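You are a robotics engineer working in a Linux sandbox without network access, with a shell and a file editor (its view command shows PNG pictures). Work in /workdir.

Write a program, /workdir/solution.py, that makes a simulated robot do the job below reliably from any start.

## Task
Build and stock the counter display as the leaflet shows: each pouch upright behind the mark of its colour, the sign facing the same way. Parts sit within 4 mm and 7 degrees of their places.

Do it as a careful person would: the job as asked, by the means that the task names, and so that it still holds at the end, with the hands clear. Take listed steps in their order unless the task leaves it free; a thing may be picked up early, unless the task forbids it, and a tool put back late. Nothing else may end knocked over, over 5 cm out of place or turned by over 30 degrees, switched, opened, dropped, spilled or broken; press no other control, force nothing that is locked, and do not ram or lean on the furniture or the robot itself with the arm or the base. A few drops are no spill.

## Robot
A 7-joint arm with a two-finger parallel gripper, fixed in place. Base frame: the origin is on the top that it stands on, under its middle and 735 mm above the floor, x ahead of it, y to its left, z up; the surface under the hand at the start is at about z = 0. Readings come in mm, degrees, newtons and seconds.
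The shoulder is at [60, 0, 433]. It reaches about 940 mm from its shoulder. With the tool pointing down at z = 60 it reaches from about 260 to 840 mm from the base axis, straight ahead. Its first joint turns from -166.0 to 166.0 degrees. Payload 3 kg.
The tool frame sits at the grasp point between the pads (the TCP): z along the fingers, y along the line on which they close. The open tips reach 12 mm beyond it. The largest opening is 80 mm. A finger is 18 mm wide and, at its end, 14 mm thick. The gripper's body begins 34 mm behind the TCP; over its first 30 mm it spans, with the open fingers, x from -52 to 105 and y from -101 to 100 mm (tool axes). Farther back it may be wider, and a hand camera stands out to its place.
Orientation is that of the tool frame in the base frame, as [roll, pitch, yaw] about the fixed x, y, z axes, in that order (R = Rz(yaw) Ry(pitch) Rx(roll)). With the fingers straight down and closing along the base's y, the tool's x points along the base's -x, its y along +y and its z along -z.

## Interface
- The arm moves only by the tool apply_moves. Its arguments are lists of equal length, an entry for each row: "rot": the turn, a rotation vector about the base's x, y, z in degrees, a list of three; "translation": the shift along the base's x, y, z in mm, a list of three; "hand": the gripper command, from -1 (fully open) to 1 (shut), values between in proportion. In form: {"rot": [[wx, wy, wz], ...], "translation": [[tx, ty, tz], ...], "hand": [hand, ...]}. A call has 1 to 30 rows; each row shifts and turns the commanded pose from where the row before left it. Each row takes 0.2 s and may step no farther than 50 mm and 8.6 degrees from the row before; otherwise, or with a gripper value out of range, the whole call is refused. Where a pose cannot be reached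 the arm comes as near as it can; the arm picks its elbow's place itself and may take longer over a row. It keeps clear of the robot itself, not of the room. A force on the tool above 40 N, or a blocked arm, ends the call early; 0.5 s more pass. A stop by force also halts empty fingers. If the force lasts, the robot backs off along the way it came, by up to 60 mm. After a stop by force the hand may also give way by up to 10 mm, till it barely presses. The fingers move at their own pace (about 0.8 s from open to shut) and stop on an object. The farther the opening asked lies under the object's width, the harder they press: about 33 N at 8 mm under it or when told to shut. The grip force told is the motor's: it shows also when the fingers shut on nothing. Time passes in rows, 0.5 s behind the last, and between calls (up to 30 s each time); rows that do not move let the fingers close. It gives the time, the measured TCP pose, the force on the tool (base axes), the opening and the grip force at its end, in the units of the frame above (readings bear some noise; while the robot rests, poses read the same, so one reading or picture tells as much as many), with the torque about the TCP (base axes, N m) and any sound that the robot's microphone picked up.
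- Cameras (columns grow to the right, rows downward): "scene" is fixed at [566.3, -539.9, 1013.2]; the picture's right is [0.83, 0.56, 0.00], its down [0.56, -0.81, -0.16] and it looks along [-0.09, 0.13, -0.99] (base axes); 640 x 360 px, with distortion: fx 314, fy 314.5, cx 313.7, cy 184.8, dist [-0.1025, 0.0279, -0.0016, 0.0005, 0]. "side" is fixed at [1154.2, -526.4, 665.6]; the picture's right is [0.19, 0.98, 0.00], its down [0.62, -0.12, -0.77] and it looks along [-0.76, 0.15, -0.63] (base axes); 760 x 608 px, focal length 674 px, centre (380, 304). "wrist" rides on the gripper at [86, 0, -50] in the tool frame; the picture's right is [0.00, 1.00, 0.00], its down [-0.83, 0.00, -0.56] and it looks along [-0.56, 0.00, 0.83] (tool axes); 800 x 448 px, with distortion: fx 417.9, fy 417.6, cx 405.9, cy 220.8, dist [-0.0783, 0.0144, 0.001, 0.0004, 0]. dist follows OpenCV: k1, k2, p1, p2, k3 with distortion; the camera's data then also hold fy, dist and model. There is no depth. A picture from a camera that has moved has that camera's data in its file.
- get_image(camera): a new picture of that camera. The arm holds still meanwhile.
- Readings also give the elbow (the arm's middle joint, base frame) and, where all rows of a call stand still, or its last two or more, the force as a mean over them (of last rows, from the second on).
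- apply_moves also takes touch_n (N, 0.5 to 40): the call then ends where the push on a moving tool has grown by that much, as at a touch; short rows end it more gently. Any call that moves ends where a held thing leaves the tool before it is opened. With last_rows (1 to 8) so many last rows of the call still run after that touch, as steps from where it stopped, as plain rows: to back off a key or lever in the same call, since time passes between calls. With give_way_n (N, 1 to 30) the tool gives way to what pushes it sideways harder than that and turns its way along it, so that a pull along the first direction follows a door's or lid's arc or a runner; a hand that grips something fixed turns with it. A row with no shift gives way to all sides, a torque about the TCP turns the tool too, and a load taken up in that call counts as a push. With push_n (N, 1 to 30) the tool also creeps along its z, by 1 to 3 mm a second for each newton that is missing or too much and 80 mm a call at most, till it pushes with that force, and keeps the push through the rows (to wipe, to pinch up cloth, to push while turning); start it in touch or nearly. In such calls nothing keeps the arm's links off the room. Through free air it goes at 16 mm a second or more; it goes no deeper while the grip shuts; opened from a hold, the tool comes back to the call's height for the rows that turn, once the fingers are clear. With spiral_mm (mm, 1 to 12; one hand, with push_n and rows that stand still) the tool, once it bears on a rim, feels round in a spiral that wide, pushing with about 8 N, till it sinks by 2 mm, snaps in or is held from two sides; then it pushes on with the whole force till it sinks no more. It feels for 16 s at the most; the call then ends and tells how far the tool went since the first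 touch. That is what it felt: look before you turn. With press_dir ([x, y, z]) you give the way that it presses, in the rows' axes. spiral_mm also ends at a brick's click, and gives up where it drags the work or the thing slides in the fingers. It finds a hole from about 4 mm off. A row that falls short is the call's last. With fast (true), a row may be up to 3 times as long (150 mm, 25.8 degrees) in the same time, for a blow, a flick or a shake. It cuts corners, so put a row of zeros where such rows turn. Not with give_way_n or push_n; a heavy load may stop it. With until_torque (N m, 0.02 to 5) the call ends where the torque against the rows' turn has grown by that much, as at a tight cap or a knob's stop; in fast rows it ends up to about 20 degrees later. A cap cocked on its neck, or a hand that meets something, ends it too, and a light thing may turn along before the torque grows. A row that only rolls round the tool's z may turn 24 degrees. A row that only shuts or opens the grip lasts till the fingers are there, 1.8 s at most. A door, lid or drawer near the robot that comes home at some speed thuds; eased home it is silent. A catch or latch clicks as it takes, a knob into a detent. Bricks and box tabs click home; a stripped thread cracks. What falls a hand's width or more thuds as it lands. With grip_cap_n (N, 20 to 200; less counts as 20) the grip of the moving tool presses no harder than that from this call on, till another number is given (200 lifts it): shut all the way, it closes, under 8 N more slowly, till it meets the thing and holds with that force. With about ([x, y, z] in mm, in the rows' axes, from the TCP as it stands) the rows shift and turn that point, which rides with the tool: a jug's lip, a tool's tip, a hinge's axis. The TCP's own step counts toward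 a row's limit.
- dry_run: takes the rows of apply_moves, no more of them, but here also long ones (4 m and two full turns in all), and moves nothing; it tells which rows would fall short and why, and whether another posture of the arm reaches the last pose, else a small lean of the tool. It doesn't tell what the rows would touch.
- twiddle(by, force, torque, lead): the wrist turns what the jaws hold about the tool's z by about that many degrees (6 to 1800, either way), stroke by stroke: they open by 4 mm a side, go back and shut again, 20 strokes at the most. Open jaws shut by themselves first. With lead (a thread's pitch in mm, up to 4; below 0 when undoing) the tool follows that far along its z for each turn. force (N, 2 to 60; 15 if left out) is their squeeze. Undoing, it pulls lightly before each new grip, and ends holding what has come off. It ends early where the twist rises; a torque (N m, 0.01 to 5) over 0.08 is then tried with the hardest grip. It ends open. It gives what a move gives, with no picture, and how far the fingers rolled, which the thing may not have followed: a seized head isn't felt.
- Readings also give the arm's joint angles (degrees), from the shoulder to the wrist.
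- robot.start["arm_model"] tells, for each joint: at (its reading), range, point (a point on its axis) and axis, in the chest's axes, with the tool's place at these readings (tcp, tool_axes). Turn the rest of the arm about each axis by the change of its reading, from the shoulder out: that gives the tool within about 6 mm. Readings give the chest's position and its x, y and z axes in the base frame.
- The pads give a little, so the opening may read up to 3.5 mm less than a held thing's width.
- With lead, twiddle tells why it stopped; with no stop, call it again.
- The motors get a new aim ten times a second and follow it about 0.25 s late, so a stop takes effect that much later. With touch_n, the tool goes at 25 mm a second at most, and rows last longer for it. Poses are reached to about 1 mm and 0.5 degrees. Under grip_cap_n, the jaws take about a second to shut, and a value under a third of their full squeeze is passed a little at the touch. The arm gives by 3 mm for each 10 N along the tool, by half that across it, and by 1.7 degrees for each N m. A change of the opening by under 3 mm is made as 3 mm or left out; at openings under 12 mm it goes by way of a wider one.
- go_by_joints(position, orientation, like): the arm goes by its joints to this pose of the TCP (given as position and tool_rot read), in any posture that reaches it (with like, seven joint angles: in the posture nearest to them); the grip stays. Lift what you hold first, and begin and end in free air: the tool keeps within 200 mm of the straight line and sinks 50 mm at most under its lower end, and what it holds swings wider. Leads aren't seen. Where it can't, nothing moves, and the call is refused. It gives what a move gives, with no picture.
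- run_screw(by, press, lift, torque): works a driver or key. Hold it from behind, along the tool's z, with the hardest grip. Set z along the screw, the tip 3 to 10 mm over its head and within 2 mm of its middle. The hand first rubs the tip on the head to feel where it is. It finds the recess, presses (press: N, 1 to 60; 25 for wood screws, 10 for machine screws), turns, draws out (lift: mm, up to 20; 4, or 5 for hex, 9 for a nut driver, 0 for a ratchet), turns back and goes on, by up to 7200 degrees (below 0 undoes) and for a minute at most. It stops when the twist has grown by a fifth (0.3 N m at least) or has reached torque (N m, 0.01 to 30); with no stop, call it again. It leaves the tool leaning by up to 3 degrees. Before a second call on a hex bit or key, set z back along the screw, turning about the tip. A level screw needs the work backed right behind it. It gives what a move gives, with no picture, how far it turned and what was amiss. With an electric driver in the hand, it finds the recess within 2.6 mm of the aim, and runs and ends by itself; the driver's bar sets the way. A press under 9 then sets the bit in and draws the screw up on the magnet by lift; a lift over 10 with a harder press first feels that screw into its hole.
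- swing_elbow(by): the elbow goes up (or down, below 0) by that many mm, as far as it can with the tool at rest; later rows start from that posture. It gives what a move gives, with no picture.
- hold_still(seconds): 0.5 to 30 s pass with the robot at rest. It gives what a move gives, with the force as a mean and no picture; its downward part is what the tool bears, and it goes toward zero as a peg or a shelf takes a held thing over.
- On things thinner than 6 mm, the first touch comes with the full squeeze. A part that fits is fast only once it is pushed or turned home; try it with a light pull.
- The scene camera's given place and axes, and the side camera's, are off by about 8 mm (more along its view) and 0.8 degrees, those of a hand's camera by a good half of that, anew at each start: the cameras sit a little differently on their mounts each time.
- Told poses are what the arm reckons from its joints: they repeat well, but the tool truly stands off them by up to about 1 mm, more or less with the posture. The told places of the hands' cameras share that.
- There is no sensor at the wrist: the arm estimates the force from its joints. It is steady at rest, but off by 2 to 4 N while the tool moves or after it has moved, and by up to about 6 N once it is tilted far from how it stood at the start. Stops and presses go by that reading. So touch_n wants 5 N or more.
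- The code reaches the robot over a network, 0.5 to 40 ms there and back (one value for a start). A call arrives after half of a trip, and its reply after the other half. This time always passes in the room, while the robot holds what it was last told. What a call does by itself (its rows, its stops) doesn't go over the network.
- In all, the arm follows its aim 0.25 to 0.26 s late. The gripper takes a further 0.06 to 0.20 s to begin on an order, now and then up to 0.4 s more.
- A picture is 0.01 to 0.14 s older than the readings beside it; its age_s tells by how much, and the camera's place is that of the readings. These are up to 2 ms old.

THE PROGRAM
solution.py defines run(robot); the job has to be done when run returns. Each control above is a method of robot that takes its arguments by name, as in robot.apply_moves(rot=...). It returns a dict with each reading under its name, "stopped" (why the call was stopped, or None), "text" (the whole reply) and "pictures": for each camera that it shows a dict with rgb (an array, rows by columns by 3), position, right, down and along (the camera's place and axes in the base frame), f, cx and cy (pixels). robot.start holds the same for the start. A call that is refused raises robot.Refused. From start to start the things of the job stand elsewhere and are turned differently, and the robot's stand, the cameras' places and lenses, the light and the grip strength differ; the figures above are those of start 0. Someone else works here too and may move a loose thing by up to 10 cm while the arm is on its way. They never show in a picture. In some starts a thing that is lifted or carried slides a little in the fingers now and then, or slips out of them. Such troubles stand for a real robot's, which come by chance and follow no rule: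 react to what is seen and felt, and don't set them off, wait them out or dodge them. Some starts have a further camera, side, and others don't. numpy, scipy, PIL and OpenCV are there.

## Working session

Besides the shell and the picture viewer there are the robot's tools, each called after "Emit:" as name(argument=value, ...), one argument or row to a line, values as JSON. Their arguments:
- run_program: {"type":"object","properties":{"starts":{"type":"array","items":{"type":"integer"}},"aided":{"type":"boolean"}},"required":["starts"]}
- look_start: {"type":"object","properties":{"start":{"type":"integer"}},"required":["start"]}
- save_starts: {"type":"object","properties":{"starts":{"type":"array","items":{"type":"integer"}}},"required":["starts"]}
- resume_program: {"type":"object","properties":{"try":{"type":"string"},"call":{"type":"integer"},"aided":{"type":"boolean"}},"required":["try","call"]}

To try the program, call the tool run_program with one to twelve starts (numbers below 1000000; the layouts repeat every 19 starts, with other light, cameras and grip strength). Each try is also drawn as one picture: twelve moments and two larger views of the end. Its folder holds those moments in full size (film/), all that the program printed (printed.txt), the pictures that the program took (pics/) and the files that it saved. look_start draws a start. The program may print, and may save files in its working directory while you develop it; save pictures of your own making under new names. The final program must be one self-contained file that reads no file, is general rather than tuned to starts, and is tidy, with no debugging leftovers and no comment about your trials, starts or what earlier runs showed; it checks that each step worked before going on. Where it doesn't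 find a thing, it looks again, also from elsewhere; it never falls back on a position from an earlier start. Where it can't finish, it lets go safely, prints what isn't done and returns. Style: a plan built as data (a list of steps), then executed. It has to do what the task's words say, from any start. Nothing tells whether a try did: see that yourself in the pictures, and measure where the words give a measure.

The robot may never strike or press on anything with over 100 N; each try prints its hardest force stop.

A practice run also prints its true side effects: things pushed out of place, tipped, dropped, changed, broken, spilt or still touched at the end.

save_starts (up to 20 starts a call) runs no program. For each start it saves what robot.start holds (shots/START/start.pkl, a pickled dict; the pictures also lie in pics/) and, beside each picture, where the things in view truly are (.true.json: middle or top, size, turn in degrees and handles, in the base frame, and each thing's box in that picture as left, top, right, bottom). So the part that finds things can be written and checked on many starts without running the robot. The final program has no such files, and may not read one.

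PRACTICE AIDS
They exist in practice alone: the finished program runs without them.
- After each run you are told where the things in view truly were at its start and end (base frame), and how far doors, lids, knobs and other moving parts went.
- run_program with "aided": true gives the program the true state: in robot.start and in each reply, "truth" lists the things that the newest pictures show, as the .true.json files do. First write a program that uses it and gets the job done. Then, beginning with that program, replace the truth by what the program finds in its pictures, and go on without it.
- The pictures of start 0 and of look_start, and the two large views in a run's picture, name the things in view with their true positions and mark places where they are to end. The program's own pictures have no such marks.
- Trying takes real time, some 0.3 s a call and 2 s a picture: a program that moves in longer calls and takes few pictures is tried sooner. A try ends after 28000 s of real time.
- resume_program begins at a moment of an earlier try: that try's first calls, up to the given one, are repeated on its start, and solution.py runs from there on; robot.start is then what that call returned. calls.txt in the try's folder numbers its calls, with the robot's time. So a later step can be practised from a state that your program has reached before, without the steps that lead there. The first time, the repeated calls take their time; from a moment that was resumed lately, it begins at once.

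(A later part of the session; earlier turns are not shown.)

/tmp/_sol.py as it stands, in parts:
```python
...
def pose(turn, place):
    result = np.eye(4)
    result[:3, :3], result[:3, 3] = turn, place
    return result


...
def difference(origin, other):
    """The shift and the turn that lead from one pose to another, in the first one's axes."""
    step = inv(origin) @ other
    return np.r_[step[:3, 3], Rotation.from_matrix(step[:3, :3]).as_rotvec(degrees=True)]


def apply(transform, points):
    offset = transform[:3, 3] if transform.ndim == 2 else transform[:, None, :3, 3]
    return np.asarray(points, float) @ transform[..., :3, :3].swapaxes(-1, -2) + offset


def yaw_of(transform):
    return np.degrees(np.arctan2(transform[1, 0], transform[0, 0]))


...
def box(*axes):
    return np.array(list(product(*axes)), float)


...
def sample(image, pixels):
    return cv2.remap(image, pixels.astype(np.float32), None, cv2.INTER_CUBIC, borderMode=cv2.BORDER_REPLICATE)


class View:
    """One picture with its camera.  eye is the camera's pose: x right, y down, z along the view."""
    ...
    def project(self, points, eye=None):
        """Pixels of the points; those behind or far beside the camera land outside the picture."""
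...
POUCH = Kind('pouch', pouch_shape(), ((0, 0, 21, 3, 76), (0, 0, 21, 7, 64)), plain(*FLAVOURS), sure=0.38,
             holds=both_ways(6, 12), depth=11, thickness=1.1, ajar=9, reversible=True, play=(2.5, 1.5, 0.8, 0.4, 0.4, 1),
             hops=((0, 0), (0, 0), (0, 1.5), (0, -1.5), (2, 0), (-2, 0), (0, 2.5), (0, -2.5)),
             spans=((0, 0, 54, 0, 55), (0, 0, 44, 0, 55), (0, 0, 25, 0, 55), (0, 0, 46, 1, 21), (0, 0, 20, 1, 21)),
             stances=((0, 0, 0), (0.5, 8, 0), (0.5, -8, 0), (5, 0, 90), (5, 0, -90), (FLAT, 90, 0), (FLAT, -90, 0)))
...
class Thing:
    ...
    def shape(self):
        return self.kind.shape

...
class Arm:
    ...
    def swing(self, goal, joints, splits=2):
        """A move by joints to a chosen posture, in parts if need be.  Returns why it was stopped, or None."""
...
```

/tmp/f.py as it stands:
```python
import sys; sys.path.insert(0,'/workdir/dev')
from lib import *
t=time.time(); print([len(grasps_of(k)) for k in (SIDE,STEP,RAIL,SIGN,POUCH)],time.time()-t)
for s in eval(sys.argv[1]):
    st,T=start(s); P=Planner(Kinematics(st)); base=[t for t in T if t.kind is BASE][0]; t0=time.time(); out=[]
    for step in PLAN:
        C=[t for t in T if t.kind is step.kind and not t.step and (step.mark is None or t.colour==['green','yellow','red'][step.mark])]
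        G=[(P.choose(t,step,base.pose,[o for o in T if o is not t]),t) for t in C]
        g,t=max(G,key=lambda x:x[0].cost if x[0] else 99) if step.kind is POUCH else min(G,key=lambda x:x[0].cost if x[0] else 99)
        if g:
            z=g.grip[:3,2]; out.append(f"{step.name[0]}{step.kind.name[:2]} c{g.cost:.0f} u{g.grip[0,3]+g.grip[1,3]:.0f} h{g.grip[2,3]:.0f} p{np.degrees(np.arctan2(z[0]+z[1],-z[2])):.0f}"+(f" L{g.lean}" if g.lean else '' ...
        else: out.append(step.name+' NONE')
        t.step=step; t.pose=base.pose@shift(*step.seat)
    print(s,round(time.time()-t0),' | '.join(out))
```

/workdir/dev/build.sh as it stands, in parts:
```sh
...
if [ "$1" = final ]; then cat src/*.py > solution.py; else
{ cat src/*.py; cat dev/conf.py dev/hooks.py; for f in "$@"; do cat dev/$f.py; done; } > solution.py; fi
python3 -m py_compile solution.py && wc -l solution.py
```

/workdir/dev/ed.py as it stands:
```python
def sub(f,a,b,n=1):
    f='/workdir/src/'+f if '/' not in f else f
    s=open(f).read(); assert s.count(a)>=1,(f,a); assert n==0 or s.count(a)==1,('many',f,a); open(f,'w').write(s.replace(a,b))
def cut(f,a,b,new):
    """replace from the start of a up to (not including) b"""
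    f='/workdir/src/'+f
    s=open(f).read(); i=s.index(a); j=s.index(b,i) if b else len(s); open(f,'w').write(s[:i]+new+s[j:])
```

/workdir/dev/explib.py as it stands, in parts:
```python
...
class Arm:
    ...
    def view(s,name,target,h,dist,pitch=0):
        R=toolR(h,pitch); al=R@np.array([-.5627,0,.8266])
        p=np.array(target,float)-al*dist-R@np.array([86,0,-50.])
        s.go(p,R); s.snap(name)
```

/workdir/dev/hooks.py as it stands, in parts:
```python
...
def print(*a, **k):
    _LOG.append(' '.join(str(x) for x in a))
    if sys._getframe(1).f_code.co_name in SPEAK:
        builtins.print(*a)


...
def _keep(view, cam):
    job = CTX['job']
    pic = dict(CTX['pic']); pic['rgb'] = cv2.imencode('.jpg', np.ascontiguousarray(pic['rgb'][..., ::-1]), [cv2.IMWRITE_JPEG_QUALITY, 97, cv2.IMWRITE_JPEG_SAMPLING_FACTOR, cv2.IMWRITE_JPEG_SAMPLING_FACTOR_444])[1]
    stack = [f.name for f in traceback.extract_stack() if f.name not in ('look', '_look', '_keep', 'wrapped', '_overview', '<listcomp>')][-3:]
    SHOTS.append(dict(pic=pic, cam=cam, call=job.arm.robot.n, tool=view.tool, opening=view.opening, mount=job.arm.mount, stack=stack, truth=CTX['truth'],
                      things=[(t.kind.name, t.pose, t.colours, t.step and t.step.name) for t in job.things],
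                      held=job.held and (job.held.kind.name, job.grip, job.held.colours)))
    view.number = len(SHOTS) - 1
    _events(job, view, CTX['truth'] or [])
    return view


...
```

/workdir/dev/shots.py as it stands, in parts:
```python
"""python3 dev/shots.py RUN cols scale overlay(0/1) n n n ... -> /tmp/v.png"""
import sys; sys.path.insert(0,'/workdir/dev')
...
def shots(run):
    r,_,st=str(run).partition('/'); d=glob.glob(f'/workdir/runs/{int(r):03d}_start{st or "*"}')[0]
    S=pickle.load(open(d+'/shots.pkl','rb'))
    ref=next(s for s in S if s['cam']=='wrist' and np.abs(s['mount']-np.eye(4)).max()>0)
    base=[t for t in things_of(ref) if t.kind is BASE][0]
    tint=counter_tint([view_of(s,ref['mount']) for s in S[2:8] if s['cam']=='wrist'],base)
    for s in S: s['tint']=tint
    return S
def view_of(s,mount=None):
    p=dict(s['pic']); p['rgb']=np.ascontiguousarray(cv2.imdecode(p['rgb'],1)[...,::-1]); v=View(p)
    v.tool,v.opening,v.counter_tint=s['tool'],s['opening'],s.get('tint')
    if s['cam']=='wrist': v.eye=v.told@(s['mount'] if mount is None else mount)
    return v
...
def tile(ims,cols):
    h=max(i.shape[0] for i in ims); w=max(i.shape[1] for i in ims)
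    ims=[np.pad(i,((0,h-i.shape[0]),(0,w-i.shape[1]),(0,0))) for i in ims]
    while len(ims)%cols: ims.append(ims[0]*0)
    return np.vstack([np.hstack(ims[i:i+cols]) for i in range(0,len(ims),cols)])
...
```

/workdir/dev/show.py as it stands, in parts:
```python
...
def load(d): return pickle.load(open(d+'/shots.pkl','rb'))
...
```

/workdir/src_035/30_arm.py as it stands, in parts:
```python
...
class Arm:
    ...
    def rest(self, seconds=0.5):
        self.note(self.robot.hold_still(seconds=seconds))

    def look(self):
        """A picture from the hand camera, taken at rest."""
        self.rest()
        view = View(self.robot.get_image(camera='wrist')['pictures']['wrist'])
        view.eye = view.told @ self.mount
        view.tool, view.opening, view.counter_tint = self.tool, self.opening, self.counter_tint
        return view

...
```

View /tmp/v.png

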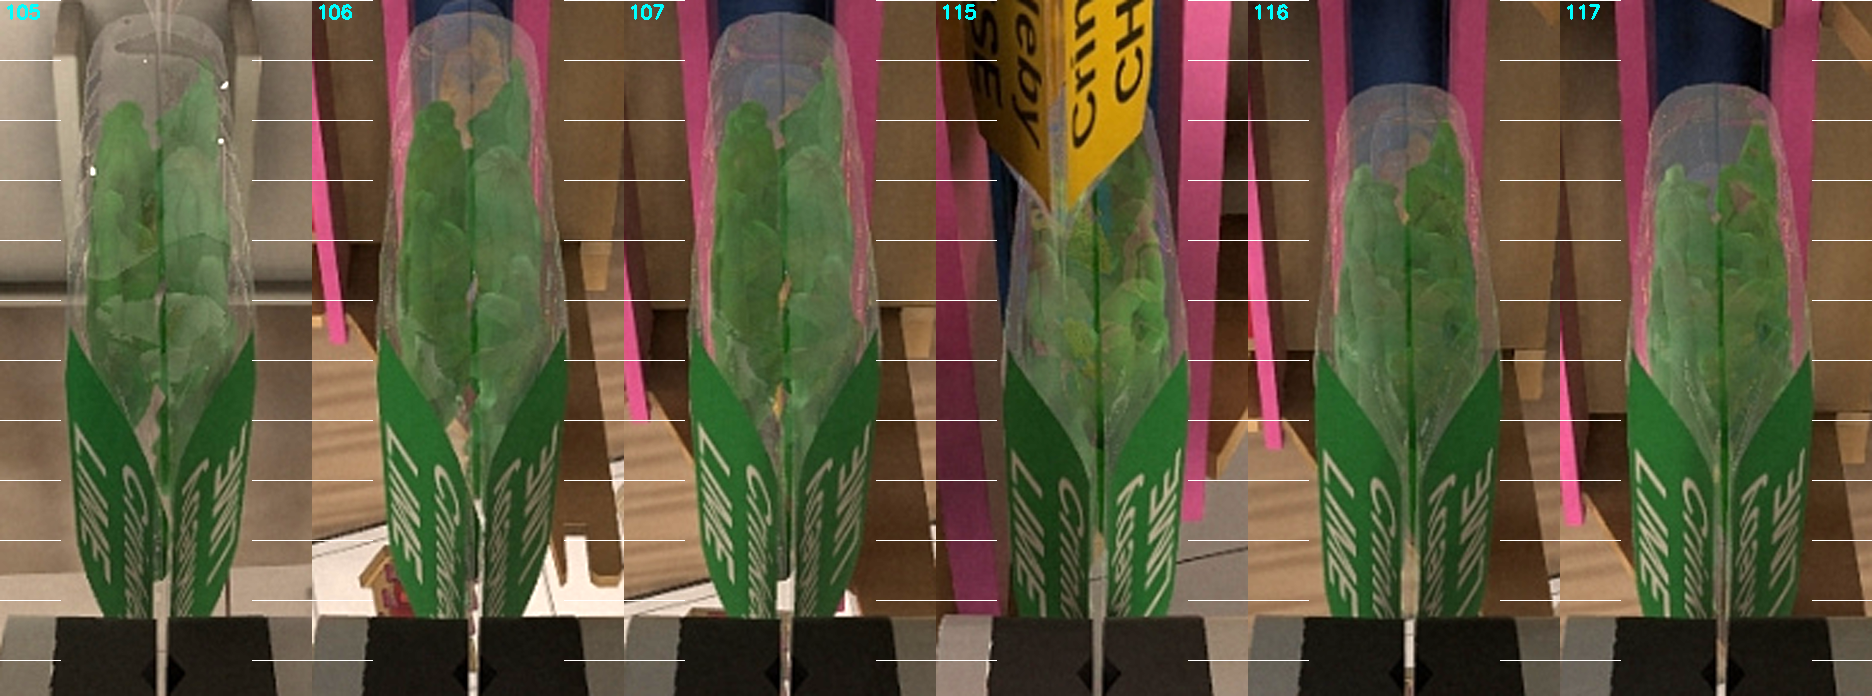

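```bash
cd /workdir; cat > dev/swing3.py <<'E'
import sys,os; sys.path.insert(0,'/workdir/dev')
from shots import *
D=pickle.load(open('/tmp/swing.pkl','rb')); R=[]
def offset(view,place):
    near=np.sign(apply(inv(place),view.eye[:3,3])[0])
    z=np.arange(63,77,1.0); y=np.interp(z,(61.5,71.4,81.3),(9.9,4.9,1))
    edge=np.vstack([np.c_[np.full(len(z),22.3*near),s*y,z] for s in (1,-1)])
    xs,ys=np.arange(-9,9.1,0.25),np.arange(-2,2.1,0.25)
    pts=edge+box(xs,ys,(0,))[:,None]
    img=np.log(view.smooth.clip(0)+8)
    inn,out=(sample(img,view.project(apply(place,pts+(k*near,0,0)))) for k in (-1.0,1.0))
    pur=lambda a:a.max(-1)-a.min(-1)
    sc=np.clip(pur(inn)-pur(out),-0.1,0.5).mean(1)
    b=box(xs,ys,(0,))[sc.argmax()]
    return b[0]*near,b[1],sc.max()
if __name__=='__main__':
  for c in D:
    taken=c['shots'][0]['held'][1]; row=[]
    for s in c['shots'][:3]:
        v=view_of(s); row.append(offset(v,v.tool@inv(taken)))
    row=np.array(row)
    R.append([c['err'][0]*c['sign'],*row[:,0],*row[:,2],np.degrees(np.arcsin(taken[0,2]))*np.sign(taken[0,0]),taken[2,3]])
    print(c['run'],c['nums'][0],c['step'][:12].ljust(12),c['shots'][0]['held'][2][0][:3],np.round(R[-1],1))
  R=np.array(R); pickle.dump(R,open('/tmp/R.pkl','wb'))
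  print(np.corrcoef(R[:,0],[R[:,1],R[:,2],R[:,3],np.median(R[:,1:4],1)])[0], R[:,0].mean(), R[:,0].std())
E
python3 dev/swing3.py > /tmp/o.txt; tail -46 /tmp/o.txt
```

```text
037_start104 123 front right  red [-0.8  0.8  1.   1.2  0.4  0.5  0.5 -0.  93. ]
038_start105 96 back middle  yel [  1.9   1.2   2.5   3.2   0.3   0.3   0.3 -22.   95.5]
038_start105 105 back left po gre [ 3.4  2.8  4.2  4.2  0.3  0.3  0.3 -8.  94.1]
038_start105 115 back left po gre [ 5.   1.   3.2  3.   0.4  0.4  0.3 -0.  93. ]
038_start105 125 back left po gre [ 3.9  0.2  3.   3.   0.4  0.4  0.4  8.  97.6]
038_start105 135 back left po gre [ -0.7  -1.5  -0.8  -1.2   0.3   0.4   0.4 -15.   94.9]
038_start105 144 back right p red [ 2.4  1.   7.   6.8  0.5  0.4  0.4 -0.  93. ]
038_start105 153 front middle yel [ 3.6  1.2  3.   3.   0.5  0.5  0.5 -0.  93. ]
038_start105 163 front middle yel [ 3.1  2.   8.   8.   0.5  0.5  0.4 -0.  96.5]
038_start105 172 front left p gre [-0.4  0.5 -0.8 -0.8  0.4  0.4  0.4 -0.  93. ]
038_start105 181 front right  red [-1.3  1.   0.2  0.   0.5  0.5  0.5 -0.  93. ]
038_start106 74 back middle  yel [-3.  -1.  -1.5 -1.8  0.5  0.5  0.5  8.  94.1]
038_start106 84 back middle  yel [ 1.3  0.5  1.   0.5  0.5  0.5  0.5 -8.  97.6]
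038_start106 93 back left po gre [-1.3  0.5 -1.5 -1.2  0.2  0.3  0.3 -8.  94.1]
038_start106 114 back right p red [ 0.2  0.   0.   0.2  0.5  0.5  0.5  8.  94.1]
038_start106 123 front middle yel [-2.3 -0.5 -2.  -2.   0.5  0.5  0.5 15.  94.9]
038_start106 132 front left p gre [-0.2  0.  -0.2  0.   0.3  0.3  0.3 -8.  94.1]
038_start106 141 front right  red [-0.4  0.  -0.5 -0.8  0.5  0.5  0.5 15.  94.9]
038_start107 85 back middle  yel [  0.9   2.   -0.5   3.5   0.4   0.2   0.4 -15.   94.9]
038_start107 94 back left po gre [ 2.4  1.5  3.   2.5  0.3  0.3  0.3 -0.  93. ]
038_start107 103 back right p red [ 0.8  1.5  2.2  2.   0.4  0.4  0.3 -0.  93. ]
038_start107 112 front middle yel [ 1.8  0.5  6.8  6.5  0.5  0.5  0.4 -0.  96.5]
038_start107 121 front left p gre [ 1.5  0.5  2.2  1.8  0.4  0.3  0.3 -0.  96.5]
038_start107 130 front right  red [ 1.8  1.2  2.5  3.   0.5  0.4  0.4 -0.  93. ]
038_start108 75 back middle  yel [  0.5   2.5   2.    2.    0.3   0.3   0.3 -22.   95.5]
038_start108 84 back left po gre [  0.2   0.8   1.2   1.2   0.2   0.2   0.2 -15.   94.9]
038_start108 93 back right p red [ 0.5  0.   0.2  0.8  0.5  0.5  0.5 -0.  93. ]
038_start108 102 front middle yel [-0.7  0.5  0.   0.2  0.5  0.5  0.5 -0.  96.5]
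038_start108 111 front left p gre [ 0.1 -0.   0.8  0.8  0.3  0.3  0.4 -0.  93. ]
038_start108 120 front right  red [ 0.8  0.   0.2  0.2  0.5  0.5  0.5 -0.  93. ]
038_start112 78 back middle  yel [  2.4   2.    4.5   5.    0.4   0.5   0.4 -15.   94.9]
038_start112 87 back left po gre [ 0.1  0.2 -0.  -0.2  0.5  0.5  0.5 15.  94.9]
038_start112 96 back right p red [ 2.7  0.2  2.8  2.8  0.5  0.5  0.5 15.  94.9]
038_start112 142 back right p red [ 1.1 -0.2  0.5  0.2  0.5  0.5  0.5 -8.  94.1]
038_start112 151 front middle yel [ 2.7  0.2  2.5  2.8  0.5  0.5  0.5 -0.  93. ]
038_start112 161 front middle yel [ 0.   0.5  0.8  0.2  0.5  0.5  0.5 -0.  96.5]
038_start112 170 front left p gre [-0.2  0.5  0.5  0.5  0.4  0.4  0.4 -0.  96.5]
038_start112 179 front right  red [-3.9 -0.2 -3.2 -3.8  0.5  0.5  0.5 -0.  93. ]
038_start112 189 front right  red [-1.  -0.8 -0.2 -0.2  0.5  0.5  0.5 -8.  97.6]
038_start113 84 back middle  yel [  1.4  -1.    1.    0.8   0.3   0.3   0.3 -22.   95.5]
038_start113 93 back left po gre [ 1.5  0.5  1.5  1.5  0.3  0.3  0.3 -8.  94.1]
038_start113 102 back right p red [ 2.7  0.5  2.8  2.2  0.5  0.5  0.5 -0.  93. ]
038_start113 111 front middle yel [ 2.   1.2  1.8  1.8  0.5  0.5  0.5 -0.  96.5]
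038_start113 120 front left p gre [ 0.6 -0.5  0.5 -0.5  0.4  0.4  0.2 -0.  96.5]
038_start113 129 front right  red [ 1.5  1.   2.2  2.   0.5  0.4  0.5 -0.  96.5]
[1.   0.25 0.65 0.64 0.64] 0.2999672744875223 1.4860163576736911
```

```bash
cd /workdir; cat > /tmp/c.py <<'E'
import sys; sys.path.insert(0,'/workdir/dev')
from shots import *
S=shots('38/105'); ims=[]
for n in (115,116,125,126,163,164,144,145):
    v=view_of(S[n]); k=5
    print(n,difference(inv(S[115]['tool'])@view_of(S[115]).told,inv(v.tool)@v.told),S[n]['opening'])
    im=cv2.resize(np.ascontiguousarray(v.rgb[200:360,360:460,::-1]),None,fx=k,fy=k,interpolation=cv2.INTER_CUBIC)
    im=np.clip(im*1.5,0,255).astype(np.uint8)
    g=S[n]['held'][1]
    for p in v.project(apply(v.tool@inv(g),POUCH.shape.points)): cv2.circle(im,tuple(((p+.5-(360,200))*k).round().astype(int)),2,(255,0,255),-1)
    cv2.putText(im,str(n),(4,18),0,.6,(255,255,0),2); ims.append(im)
cv2.imwrite('/tmp/v.png',tile(ims,4))
E
python3 /tmp/c.py
```

```text
115 [-0. -0.  0. -0.  0. -0.] 1.1
116 [-0.45 -2.2  -1.98 -0.03 -0.06 -0.04] 1.1
125 [-0.09  0.44 -0.2   0.01  0.04  0.01] 1.1
126 [-0.47 -2.41 -1.3  -0.06 -0.06 -0.01] 1.1
163 [0.22 0.26 0.03 0.05 0.01 0.01] 1.1
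164 [-0.82 -2.19 -1.43 -0.04 -0.04 -0.05] 0.8
144 [-1.78 -0.99 -0.73 -0.07 -0.01  0.04] 1.1
145 [-0.73 -2.25 -1.94 -0.09 -0.07 -0.01] 0.8
```

View /tmp/v.png

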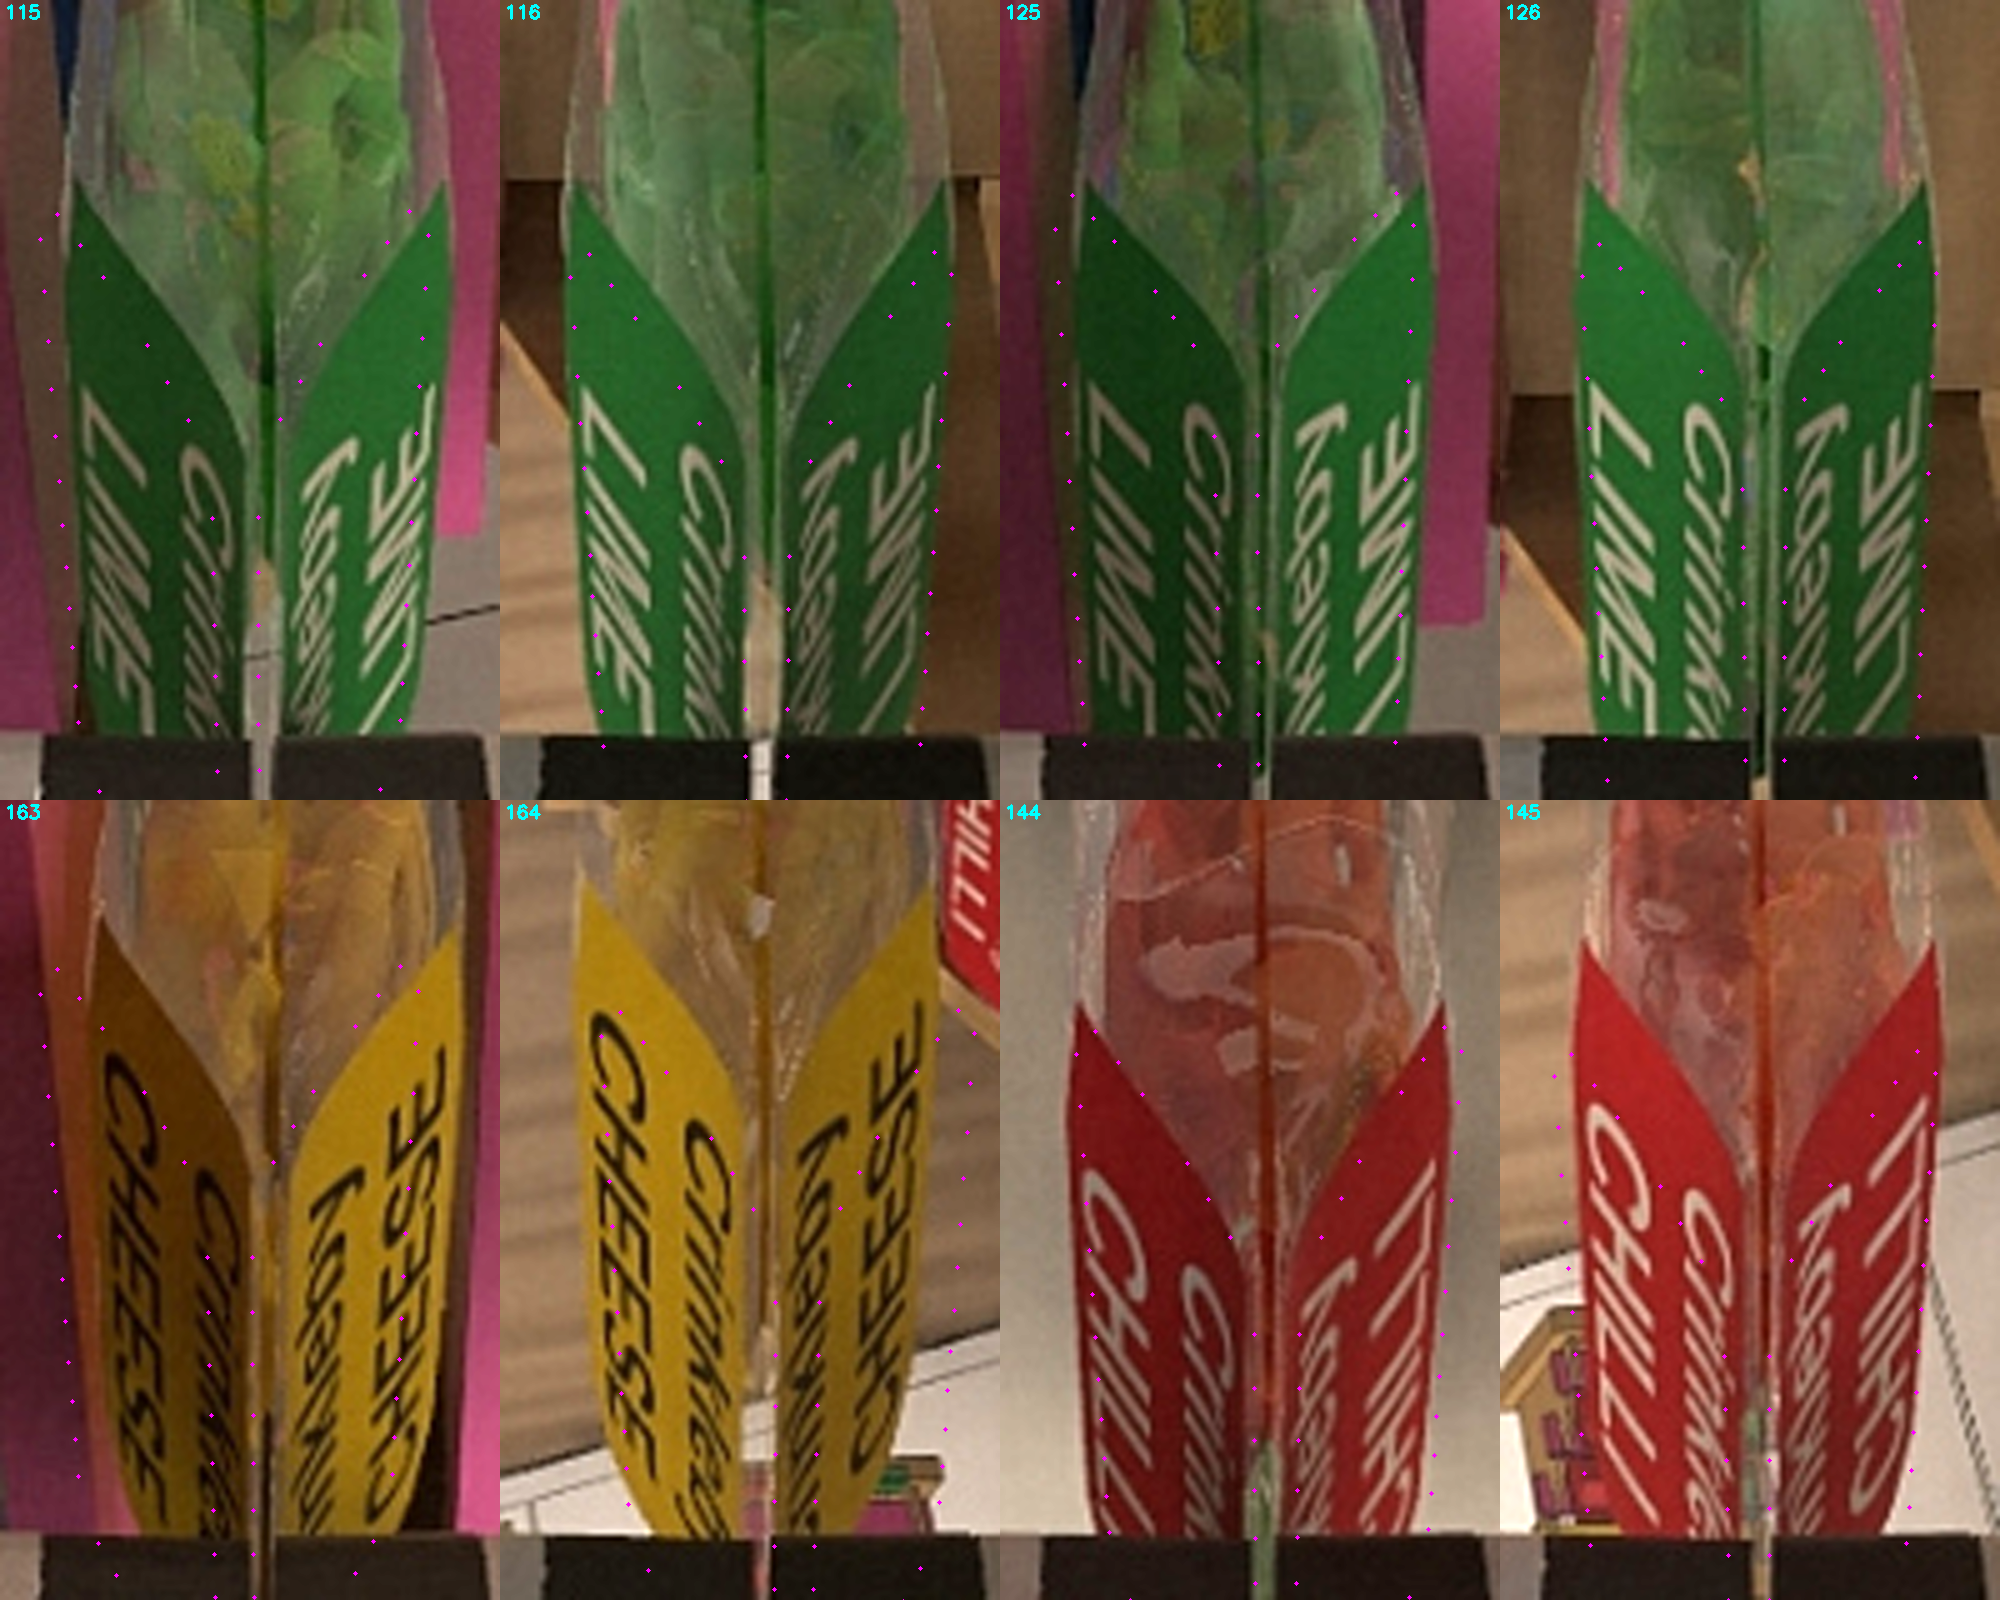

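```bash
cd /workdir; cat > /tmp/c.py <<'E'
import sys; sys.path.insert(0,'/workdir/dev')
from shots import *
for run in ('38/105','38/113','38/107','38/108','37/103','37/101','37/104','38/112','38/106'):
    r,st=run.split('/'); S=pickle.load(open(f'/workdir/runs/0{r}_start{st}/shots.pkl','rb')); rows=[]
    for n,s in enumerate(S):
        if s['cam']!='wrist': continue
        p=s['pic']; told=pose(Rotation.from_matrix(np.array([p[k] for k in ('right','down','along')]).T).as_matrix(),p['position'])
        rel=inv(s['tool'])@told
        rows.append([n,*rel[:3,3],*(told[:3,3]-apply(s['tool'],(86,0,-50))),*s['tool'][:3,3],yaw_of(s['tool'])])
    rows=np.array(rows); print(run,'tool frame mean',rows[:,1:4].mean(0),'std',rows[:,1:4].std(0),'base frame mean',rows[:,4:7].mean(0),'std',rows[:,4:7].std(0))
    if run=='38/105': print(np.round(rows[95:125],1))
E
python3 /tmp/c.py
```

```text
38/105 tool frame mean [ 86.24  -0.3  -50.29] std [1.12 0.94 0.23] base frame mean [-0.15 -1.48  0.27] std [0.2  0.23 0.16]
[[  98.    87.6   -0.3  -50.7   -0.2   -1.7    0.1  398.3 -427.5  261.1 -105.2]
 [  99.    87.7   -0.4  -50.7   -0.1   -1.9    0.   397.5 -427.9  159.6 -105.2]
 [ 100.    87.1    1.1  -50.7    0.1   -1.6    0.6  432.8 -458.9  296.4  -45. ]
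 [ 101.    86.9   -1.6  -50.3   -0.4   -1.8    0.4  387.8 -422.9  303.  -165.1]
 [ 102.    87.7    0.1  -50.    -0.3   -1.7    0.2  783.3 -337.   183.7  -93.7]
 [ 103.    84.9   -0.7  -50.1   -0.2   -1.3    0.2  779.2 -333.2  182.7  116.5]
 [ 104.    86.1   -1.4  -50.3   -0.2   -1.3    0.3  784.7 -346.7  129.1  176.3]
 [ 105.    86.2   -1.4  -50.2   -0.3   -1.3    0.2  784.9 -346.3  122.1  176.3]
 [ 106.    87.6   -0.3  -50.4   -0.1   -1.6    0.2  385.3 -481.8  298.5 -105.3]
 [ 107.    87.9   -0.6  -50.6    0.1   -2.     0.4  385.1 -480.9  258.6 -105.3]
 [ 108.    88.    -0.4  -50.5   -0.2   -2.     0.3  385.9 -479.2  158.6 -105.3]
 [ 109.    87.3    1.2  -50.2    0.1   -1.7    0.1  419.9 -515.9  296.5  -45.1]
 [ 110.    86.9   -1.3  -50.1   -0.5   -1.5    0.2  375.1 -480.2  303.2 -165.3]
 [ 111.    87.4    0.8  -50.2    0.    -1.6    0.1  408.6 -526.7  296.2  -60.2]
 [ 112.    86.4   -1.6  -50.2   -0.4   -1.6    0.2  375.1 -480.5  302.6 -179.8]
 [ 113.    84.9    1.1  -49.9    0.4   -1.5    0.   411.6 -438.8  296.9   60.1]
 [ 114.    84.8    0.2  -50.2   -0.1   -1.2    0.2  384.9 -481.4  185.3   73.7]
 [ 115.    84.9    0.2  -50.2   -0.1   -1.1    0.2  385.9 -482.1  178.2   74. ]
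 [ 116.    87.9   -0.3  -50.6   -0.2   -1.9    0.6  385.7 -481.4  297.  -105. ]
 [ 117.    87.5    0.   -50.4   -0.4   -1.5    0.4  385.7 -481.5  257.8 -105. ]
 [ 118.    87.9   -0.2  -50.2   -0.3   -1.9    0.2  385.6 -479.2  156.9 -105. ]
 [ 119.    87.1    1.   -50.4    0.    -1.5    0.3  418.8 -515.7  297.1  -44.9]
 [ 120.    86.8   -1.5  -50.    -0.4   -1.6    0.2  374.5 -479.9  303.4 -165.1]
 [ 121.    87.7    0.8  -50.3    0.2   -1.9    0.2  407.8 -527.5  296.2  -59.9]
 [ 122.    86.4   -1.7  -50.4   -0.4   -1.7    0.5  374.6 -481.3  302.5 -179.9]
 [ 123.    84.8    0.9  -49.9    0.1   -1.5   -0.   411.3 -440.8  296.1   60. ]
 [ 124.    84.8    0.3  -50.6   -0.    -1.3    0.4  383.4 -483.   190.4   74.2]
 [ 125.    84.7    0.1  -50.6   -0.3   -1.3    0.4  384.7 -482.7  182.8   74.2]
 [ 126.    87.7   -0.3  -49.9   -0.2   -1.7    0.2  385.5 -481.3  301.7 -105.3]
 [ 127.    87.8   -0.4  -50.    -0.1   -1.8    0.3  385.8 -480.5  262.  -105.3]]
38/113 tool frame mean [ 85.91  -0.11 -50.32] std [0.83 0.99 0.23] base frame mean [ 1.15 -0.55  0.29] std [0.22 0.22 0.16]
38/107 tool frame mean [ 85.78  -0.26 -50.37] std [0.86 0.91 0.23] base frame mean [ 1.15 -0.59  0.31] std [0.2  0.19 0.15]
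38/108 tool frame mean [ 86.75   0.31 -50.33] std [0.83 0.85 0.24] base frame mean [-0.95  1.07  0.3 ] std [0.2  0.19 0.16]
37/103 tool frame mean [ 86.2   -0.67 -50.32] std [0.78 0.71 0.23] base frame mean [-0.28 -1.21  0.31] std [0.22 0.19 0.16]
37/101 tool frame mean [ 85.78  -0.04 -50.31] std [0.95 0.95 0.22] base frame mean [1.18 0.63 0.29] std [0.19 0.2  0.17]
37/104 tool frame mean [ 85.72   0.2  -50.29] std [0.72 0.75 0.19] base frame mean [0.99 0.36 0.31] std [0.22 0.2  0.16]
38/112 tool frame mean [ 86.07   0.07 -50.35] std [1.06 0.96 0.24] base frame mean [0.52 1.32 0.32] std [0.18 0.22 0.16]
38/106 tool frame mean [ 85.84  -0.3  -50.39] std [0.82 0.87 0.22] base frame mean [ 1.07 -0.62  0.32] std [0.21 0.18 0.17]
```

```bash
cd /workdir; python3 - <<'E'
import sys; sys.path.insert(0,'/workdir/dev')
from ed import *
sub('30_arm.py','''        """A picture from the hand camera, taken at rest."""
        self.rest()
        view = View(self.robot.get_image(camera='wrist')['pictures']['wrist'])
''','''        """A picture from the hand camera, taken at rest.  Its place is reckoned from the tool's, so the two agree."""
        self.rest()
        view = View(self.robot.get_image(camera='wrist')['pictures']['wrist'])
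        view.told = pose(view.told[:3, :3], apply(self.tool, self.told_mount[:3, 3]))
''')
s=open('dev/hooks.py').read().replace("SHOTS.append(dict(pic=pic,","SHOTS.append(dict(pic=pic, told=view.told,"); open('dev/hooks.py','w').write(s)
s=open('dev/shots.py').read().replace("    if s['cam']=='wrist': v.eye","    v.told=s.get('told',v.told)\n    if s['cam']=='wrist': v.eye"); open('dev/shots.py','w').write(s)
E
sed -n 540,600p runs/038_start112/log.txt | grep -v "spot_display\|lead" | cut -c1-170; echo; sed -n 284,296p runs/038_start106/log.txt | cut -c1-250; grep -n -B30 "will not go" runs/038_start107/log.txt | grep -v "fit fit" | cut -c1-190
```

```text
    fit fit ['base'] v[201] d=[-0.  0.  0.  0.  0.  0.] s=0.00 n=0 ends=0.00 w=0
    fit fit ['side'] v[201] d=[-0.  0.  0.  0.  0. -0.] s=0.00 n=0 ends=0.00 w=0
    fit fit ['side'] v[201] d=[ 0.99  0.08 -0.08 -0.   -0.   -0.01] s=0.58 n=2 ends=0.38 w=0
    fit fit ['step block'] v[201] d=[ 0. -0.  0. -0. -0. -0.] s=0.00 n=0 ends=0.00 w=0
    fit fit ['rail'] v[201] d=[ 0.  0.  0. -0.  0. -0.] s=0.00 n=0 ends=0.00 w=0
    fit fit ['rail'] v[201] d=[ 0.  0.  0. -0.  0.  0.] s=0.00 n=0 ends=0.00 w=0
    fit fit ['rail'] v[201] d=[ 0.   -0.02 -0.02  0.   -0.03  0.3 ] s=0.97 n=58 ends=0.00 w=1
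[979] t=1797.3 release
[981] t=1800.5 inspect
    fit fit ['base'] v[202, 203] d=[-0.03 -0.38 -0.25  0.24 -0.04  0.16] s=0.97 n=177 ends=0.96 w=2
    fit fit ['base'] v[202] d=[-0.15 -0.35 -0.39  0.   -0.    0.  ] s=0.98 n=88 ends=0.89 w=1
    fit fit ['base'] v[203] d=[ 0.02  0.02 -0.48  0.   -0.01  0.  ] s=0.98 n=82 ends=0.97 w=1
    fit judge ['sign'] v[202, 203] d=[-0.22  0.23  0.64  0.18 -0.06 -0.13] s=0.99 n=447 ends=0.94 w=2
[988] t=1811.2 review
    fit fit ['base'] v[204, 205, 206] d=[-0.05 -0.07 -0.06  0.01 -0.09  0.06] s=0.87 n=368 ends=0.74 w=3
    fit fit ['base'] v[204] d=[-0.09 -0.14  0.12 -0.01 -0.02 -0.03] s=0.99 n=123 ends=0.98 w=1
    fit fit ['base'] v[205] d=[-0.1  -0.09 -0.11  0.    0.   -0.  ] s=0.85 n=88 ends=0.92 w=1
    fit fit ['base'] v[206] d=[ 1.28 -0.05  1.21 -0.02  0.03 -0.03] s=0.84 n=162 ends=0.67 w=1
    fit judge ['rail'] v[204, 205, 206] d=[ 0.48 -0.02 -0.44  0.07 -0.01 -0.  ] s=0.84 n=374 ends=0.48 w=3
    fit judge ['rail'] v[204, 205, 206] d=[ 0.91 -1.25 -1.69  0.   -0.78  0.21] s=0.92 n=331 ends=0.57 w=3
    fit judge ['rail'] v[204, 205, 206] d=[ 0.56  1.89 -4.37 -0.25  0.02  0.14] s=0.93 n=283 ends=0.53 w=2
    fit judge ['pouch'] v[204, 205, 206] d=[-0.13 -1.18 -0.44  0.01 -0.01  0.11] s=0.72 n=78 ends=0.65 w=3
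    fit judge ['pouch'] v[204, 205, 206] d=[ 1.22  0.85 -0.44 -0.14 -0.04 -0.52] s=0.77 n=80 ends=0.69 w=3
    fit judge ['pouch'] v[204, 205, 206] d=[ 1.38 -1.   -1.23  0.18 -0.02  0.35] s=0.82 n=76 ends=0.94 w=3
    fit judge ['pouch'] v[204, 205, 206] d=[-0.1  -0.54 -0.75 -0.01 -0.04  0.21] s=0.55 n=99 ends=0.49 w=3
    fit judge ['pouch'] v[204, 205, 206] d=[-0.86  0.22 -0.44 -0.   -0.    0.03] s=0.42 n=96 ends=0.51 w=3
    fit judge ['pouch'] v[204, 205, 206] d=[ 0.99  0.   -0.66  0.02 -0.   -0.4 ] s=0.57 n=104 ends=0.75 w=3
    fit judge ['sign'] v[204, 205, 206] d=[ 0.37 -0.27 -0.22  0.03  0.43 -0.18] s=0.79 n=577 ends=0.80 w=3
[997] t=1829.6 inspect
    fit fit ['base'] v[207, 208] d=[-0.2  -0.05 -0.15 -0.13 -0.01 -0.01] s=0.95 n=258 ends=0.96 w=2
    fit fit ['base'] v[207] d=[ 0.28 -0.03 -0.21 -0.   -0.01 -0.05] s=0.96 n=145 ends=0.96 w=1
    fit fit ['base'] v[208] d=[-0.15  0.08 -0.51 -0.   -0.02  0.03] s=0.96 n=112 ends=0.92 w=1
    fit judge ['rail'] v[207, 208] d=[ 0.1  -0.65  0.57  0.18 -0.21 -0.01] s=0.95 n=123 ends=0.00 w=1
    fit fit ['base'] v[207, 208, 209, 210, 211] d=[ 0.16  0.08 -0.18  0.06 -0.07 -0.05] s=0.94 n=594 ends=0.95 w=5
    fit fit ['base'] v[207] d=[ 0.01 -0.03 -0.31 -0.01 -0.02 -0.  ] s=0.96 n=145 ends=0.96 w=1
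    fit fit ['base'] v[208] d=[-0.15 -0.03 -0.18 -0.01 -0.02  0.03] s=0.97 n=110 ends=0.96 w=1
    fit fit ['base'] v[209] d=[ 0.14 -0.   -0.24 -0.   -0.01 -0.04] s=0.94 n=145 ends=0.96 w=1
    fit fit ['base'] v[210] d=[-0.13  2.69 -0.21 -0.01  0.    0.03] s=0.48 n=137 ends=0.67 w=1
    fit fit ['base'] v[211] d=[ 0.16  0.07 -0.13  0.01 -0.01 -0.01] s=0.93 n=105 ends=0.96 w=1
    fit judge ['rail'] v[207, 208, 209, 210, 211] d=[ 2.27 -1.78  4.41 -0.07 -0.23 -0.04] s=0.95 n=446 ends=0.35 w=4
Setback: the back rail is not to be seen in its place
    at setback: opening 12.5 tool [ 358.5 -349.6  306.2] call 1017
[1017] t=1866.0 survey
    fit fit ['base'] v[213, 214] d=[-0.55 -0.45  0.28 -0.   -0.08  0.05] s=0.93 n=276 ends=0.83 w=2
[1030] t=1888.1 recall_parts
    fit recall_parts ['rail'] v[215, 216, 217] d=[-0.53 -1.63  4.67  0.09 -0.09  0.04] s=0.96 n=297 ends=0.81 w=2
    missing {} cpu 0.8 [('rail', [336.0, -394.0, 124.0], 0)]
[1040] t=1904.2 find_leaflet
    fit leaflet_in [] v[212, 213, 214, 215, 216, 217] d=[-1.55  4.51  0.32  0.03  0.37 -0.07] s=0.61 n=728 ends=0.51 w=3
    leaflet [([147.0, -375.0], 88)] cpu 3.4
    missing {} cpu 6.6 [('rail', [336.0, -394.0, 124.0], 0)]
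[1040] t=1904.2 select back rail
[1040] t=1904.2 select back rail
Setback: no rail can be taken
    at setback: opening 12.5 tool [ 397.2 -282.7  434.5] call 1040

[485] t=953.7 select back right pouch
[485] t=953.7 select back right pouch
    grasp [ 0.  0. 96.] z [ 0.59 -0.   -0.81] x [ 0.81 -0.    0.59] lean 5 cost 15.7 at [258.4    6.01   6.2 ] seat [59.1  8.3 64. ] width 1.1 cpu 3.1
[485] t=953.7 take back right pouch
    fit fit ['pouch'] v[99, 100] d=[ 0.61  4.56  0.88 -0.12  0.06 -0.47] s=0.83 n=82 ends=0.95 w=2
    fit fit ['pouch'] v[101] d=[-0.17  0.3   0.02 -0.01 -0.06  0.  ] s=0.66 n=35 ends=0.91 w=1
  [506] apply_moves t=994.3 p=[253.9, 6.2, 102.6] F=[1.3, -2.4, 0.8] o=1.3 j=[80, 70, -65, 168, 107, 102, 0] stop=None ["out of reach, approached as far as the arm can: row 1 (row 1: the arm would meet the robot's body; short by 4.0 mm and 0.0 degree
Setback: a move was stopped: a pose is out of reach
    at setback: opening 1.3 tool [253.9   6.2 102.6] call 506
[506] t=994.3 survey
Setback: a swing was stopped: it found no way there; nothing moved
    at setback: opening 1.3 tool [ 298.  -142.   494.6] call 512
[512] t=1002.7 survey
52-    EVENT held thing not in view 19
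53-    fit measure_grip ['side'] v[19] d=[0.22 2.43 0.03 0.28 0.18 0.35] s=0.97 n=92 ends=0.92 w=1
54-[76] t=163.1 seat left side
55-    EVENT held thing not in view 20
56-    fit measure_grip ['side'] v[20] d=[-0.95  1.   -0.18  0.15  0.26  0.18] s=0.98 n=92 ends=0.67 w=1
58-    EVENT held thing not in view 21
59-    fit measure_grip ['side'] v[21] d=[-0.7   1.07 -0.14  0.03  0.12  0.13] s=0.93 n=92 ends=0.67 w=1
61-  [85] apply_moves t=175.3 p=[426.3, -461.1, 123.4] F=[0.1, 0.1, 2.5] o=5.3 j=[-49, 41, 0, 105, -13, 49, -26] stop=stopped in row 4: the force on the tool changed by as much a []
62-    EVENT held thing not in view 22
63-    fit measure_grip ['side'] v[22] d=[-0.64  1.02 -0.09  0.04  0.35  0.13] s=0.93 n=92 ends=0.67 w=1
65-  [95] apply_moves t=183.2 p=[425.7, -461.0, 121.1] F=[0.1, 1.7, 1.7] o=5.3 j=[-49, 41, 0, 105, -13, 48, -27] stop=stopped in row 4: the force on the tool changed by as much a []
66-    EVENT held thing not in view 23
67-    fit measure_grip ['side'] v[23] d=[-0.76  0.84 -0.14  0.03  0.35  0.11] s=0.95 n=92 ends=0.67 w=1
69-  [108] apply_moves t=193.2 p=[426.5, -462.1, 123.4] F=[1.2, 0.0, 2.1] o=5.3 j=[-49, 41, -1, 105, -13, 49, -26] stop=stopped in row 3: the force on the tool changed by as much a []
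70-    EVENT held thing not in view 24
71-    fit measure_grip ['side'] v[24] d=[-0.81  0.96 -0.15  0.19  0.44  0.19] s=0.84 n=92 ends=0.67 w=1
73-  [114] apply_moves t=197.9 p=[426.0, -462.3, 122.6] F=[2.1, 0.0, 0.0] o=5.3 j=[-49, 41, 0, 105, -12, 49, -27] stop=stopped in row 3: the force on the tool changed by as much a []
74-    EVENT held thing not in view 25
75-    fit measure_grip ['side'] v[25] d=[-1.01  0.82 -0.19  0.05  0.48  0.12] s=0.90 n=92 ends=0.67 w=1
77-  [123] apply_moves t=205.6 p=[423.8, -460.5, 118.2] F=[-0.4, 2.2, 0.6] o=5.3 j=[-49, 42, -1, 105, -13, 48, -27] stop=stopped in row 5: the force on the tool changed by as much a []
78-    EVENT held thing not in view 26
79-    fit measure_grip ['side'] v[26] d=[-0.84  0.62 -0.19  0.    0.36  0.07] s=0.94 n=88 ends=0.00 w=1
81:Setback: the left side will not go in
```

```bash
cd /workdir; ls; ls runs | tail -8; wc -l src/*.py; cat dev/build.sh; cat dev/conf.py
```

```text
__pycache__
dev
pics
runs
shots
solution.py
src
src_016
src_026
src_035
start0
tab.py
038_start106
038_start107
038_start108
038_start109
038_start110
038_start111
038_start112
038_start113
    31 src/00_head.py
   209 src/10_geometry.py
   282 src/20_vision.py
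   142 src/25_kinds.py
   191 src/30_arm.py
   362 src/40_planner.py
   142 src/50_finding.py
   139 src/55_astray.py
   684 src/60_job.py
  2182 total
#!/bin/bash
# usage: build.sh [final | extra dev files...]
cd /workdir
if [ "$1" = final ]; then cat src/*.py > solution.py; else
{ cat src/*.py; cat dev/conf.py dev/hooks.py; for f in "$@"; do cat dev/$f.py; done; } > solution.py; fi
python3 -m py_compile solution.py && wc -l solution.py

VERBOSE = False
LOGFITS = ('fit', 'measure_grip', 'judge', 'spot_display', 'spot_standing', 'leaflet_in', 'recall_parts')
TRACED = ('survey', 'spot_standing', 'spot_fallen', 'close_in', 'recall_parts', 'find_leaflet', 'select', 'take', 'seat', 'release', 'inspect', 'set_down', 'draw_clear', 'review')
SPEAK = ('run', 'note_setback', 'inspect')

SAY_EVENTS = 0
MAXCALLS, MAXCPU = 1500, 700
```

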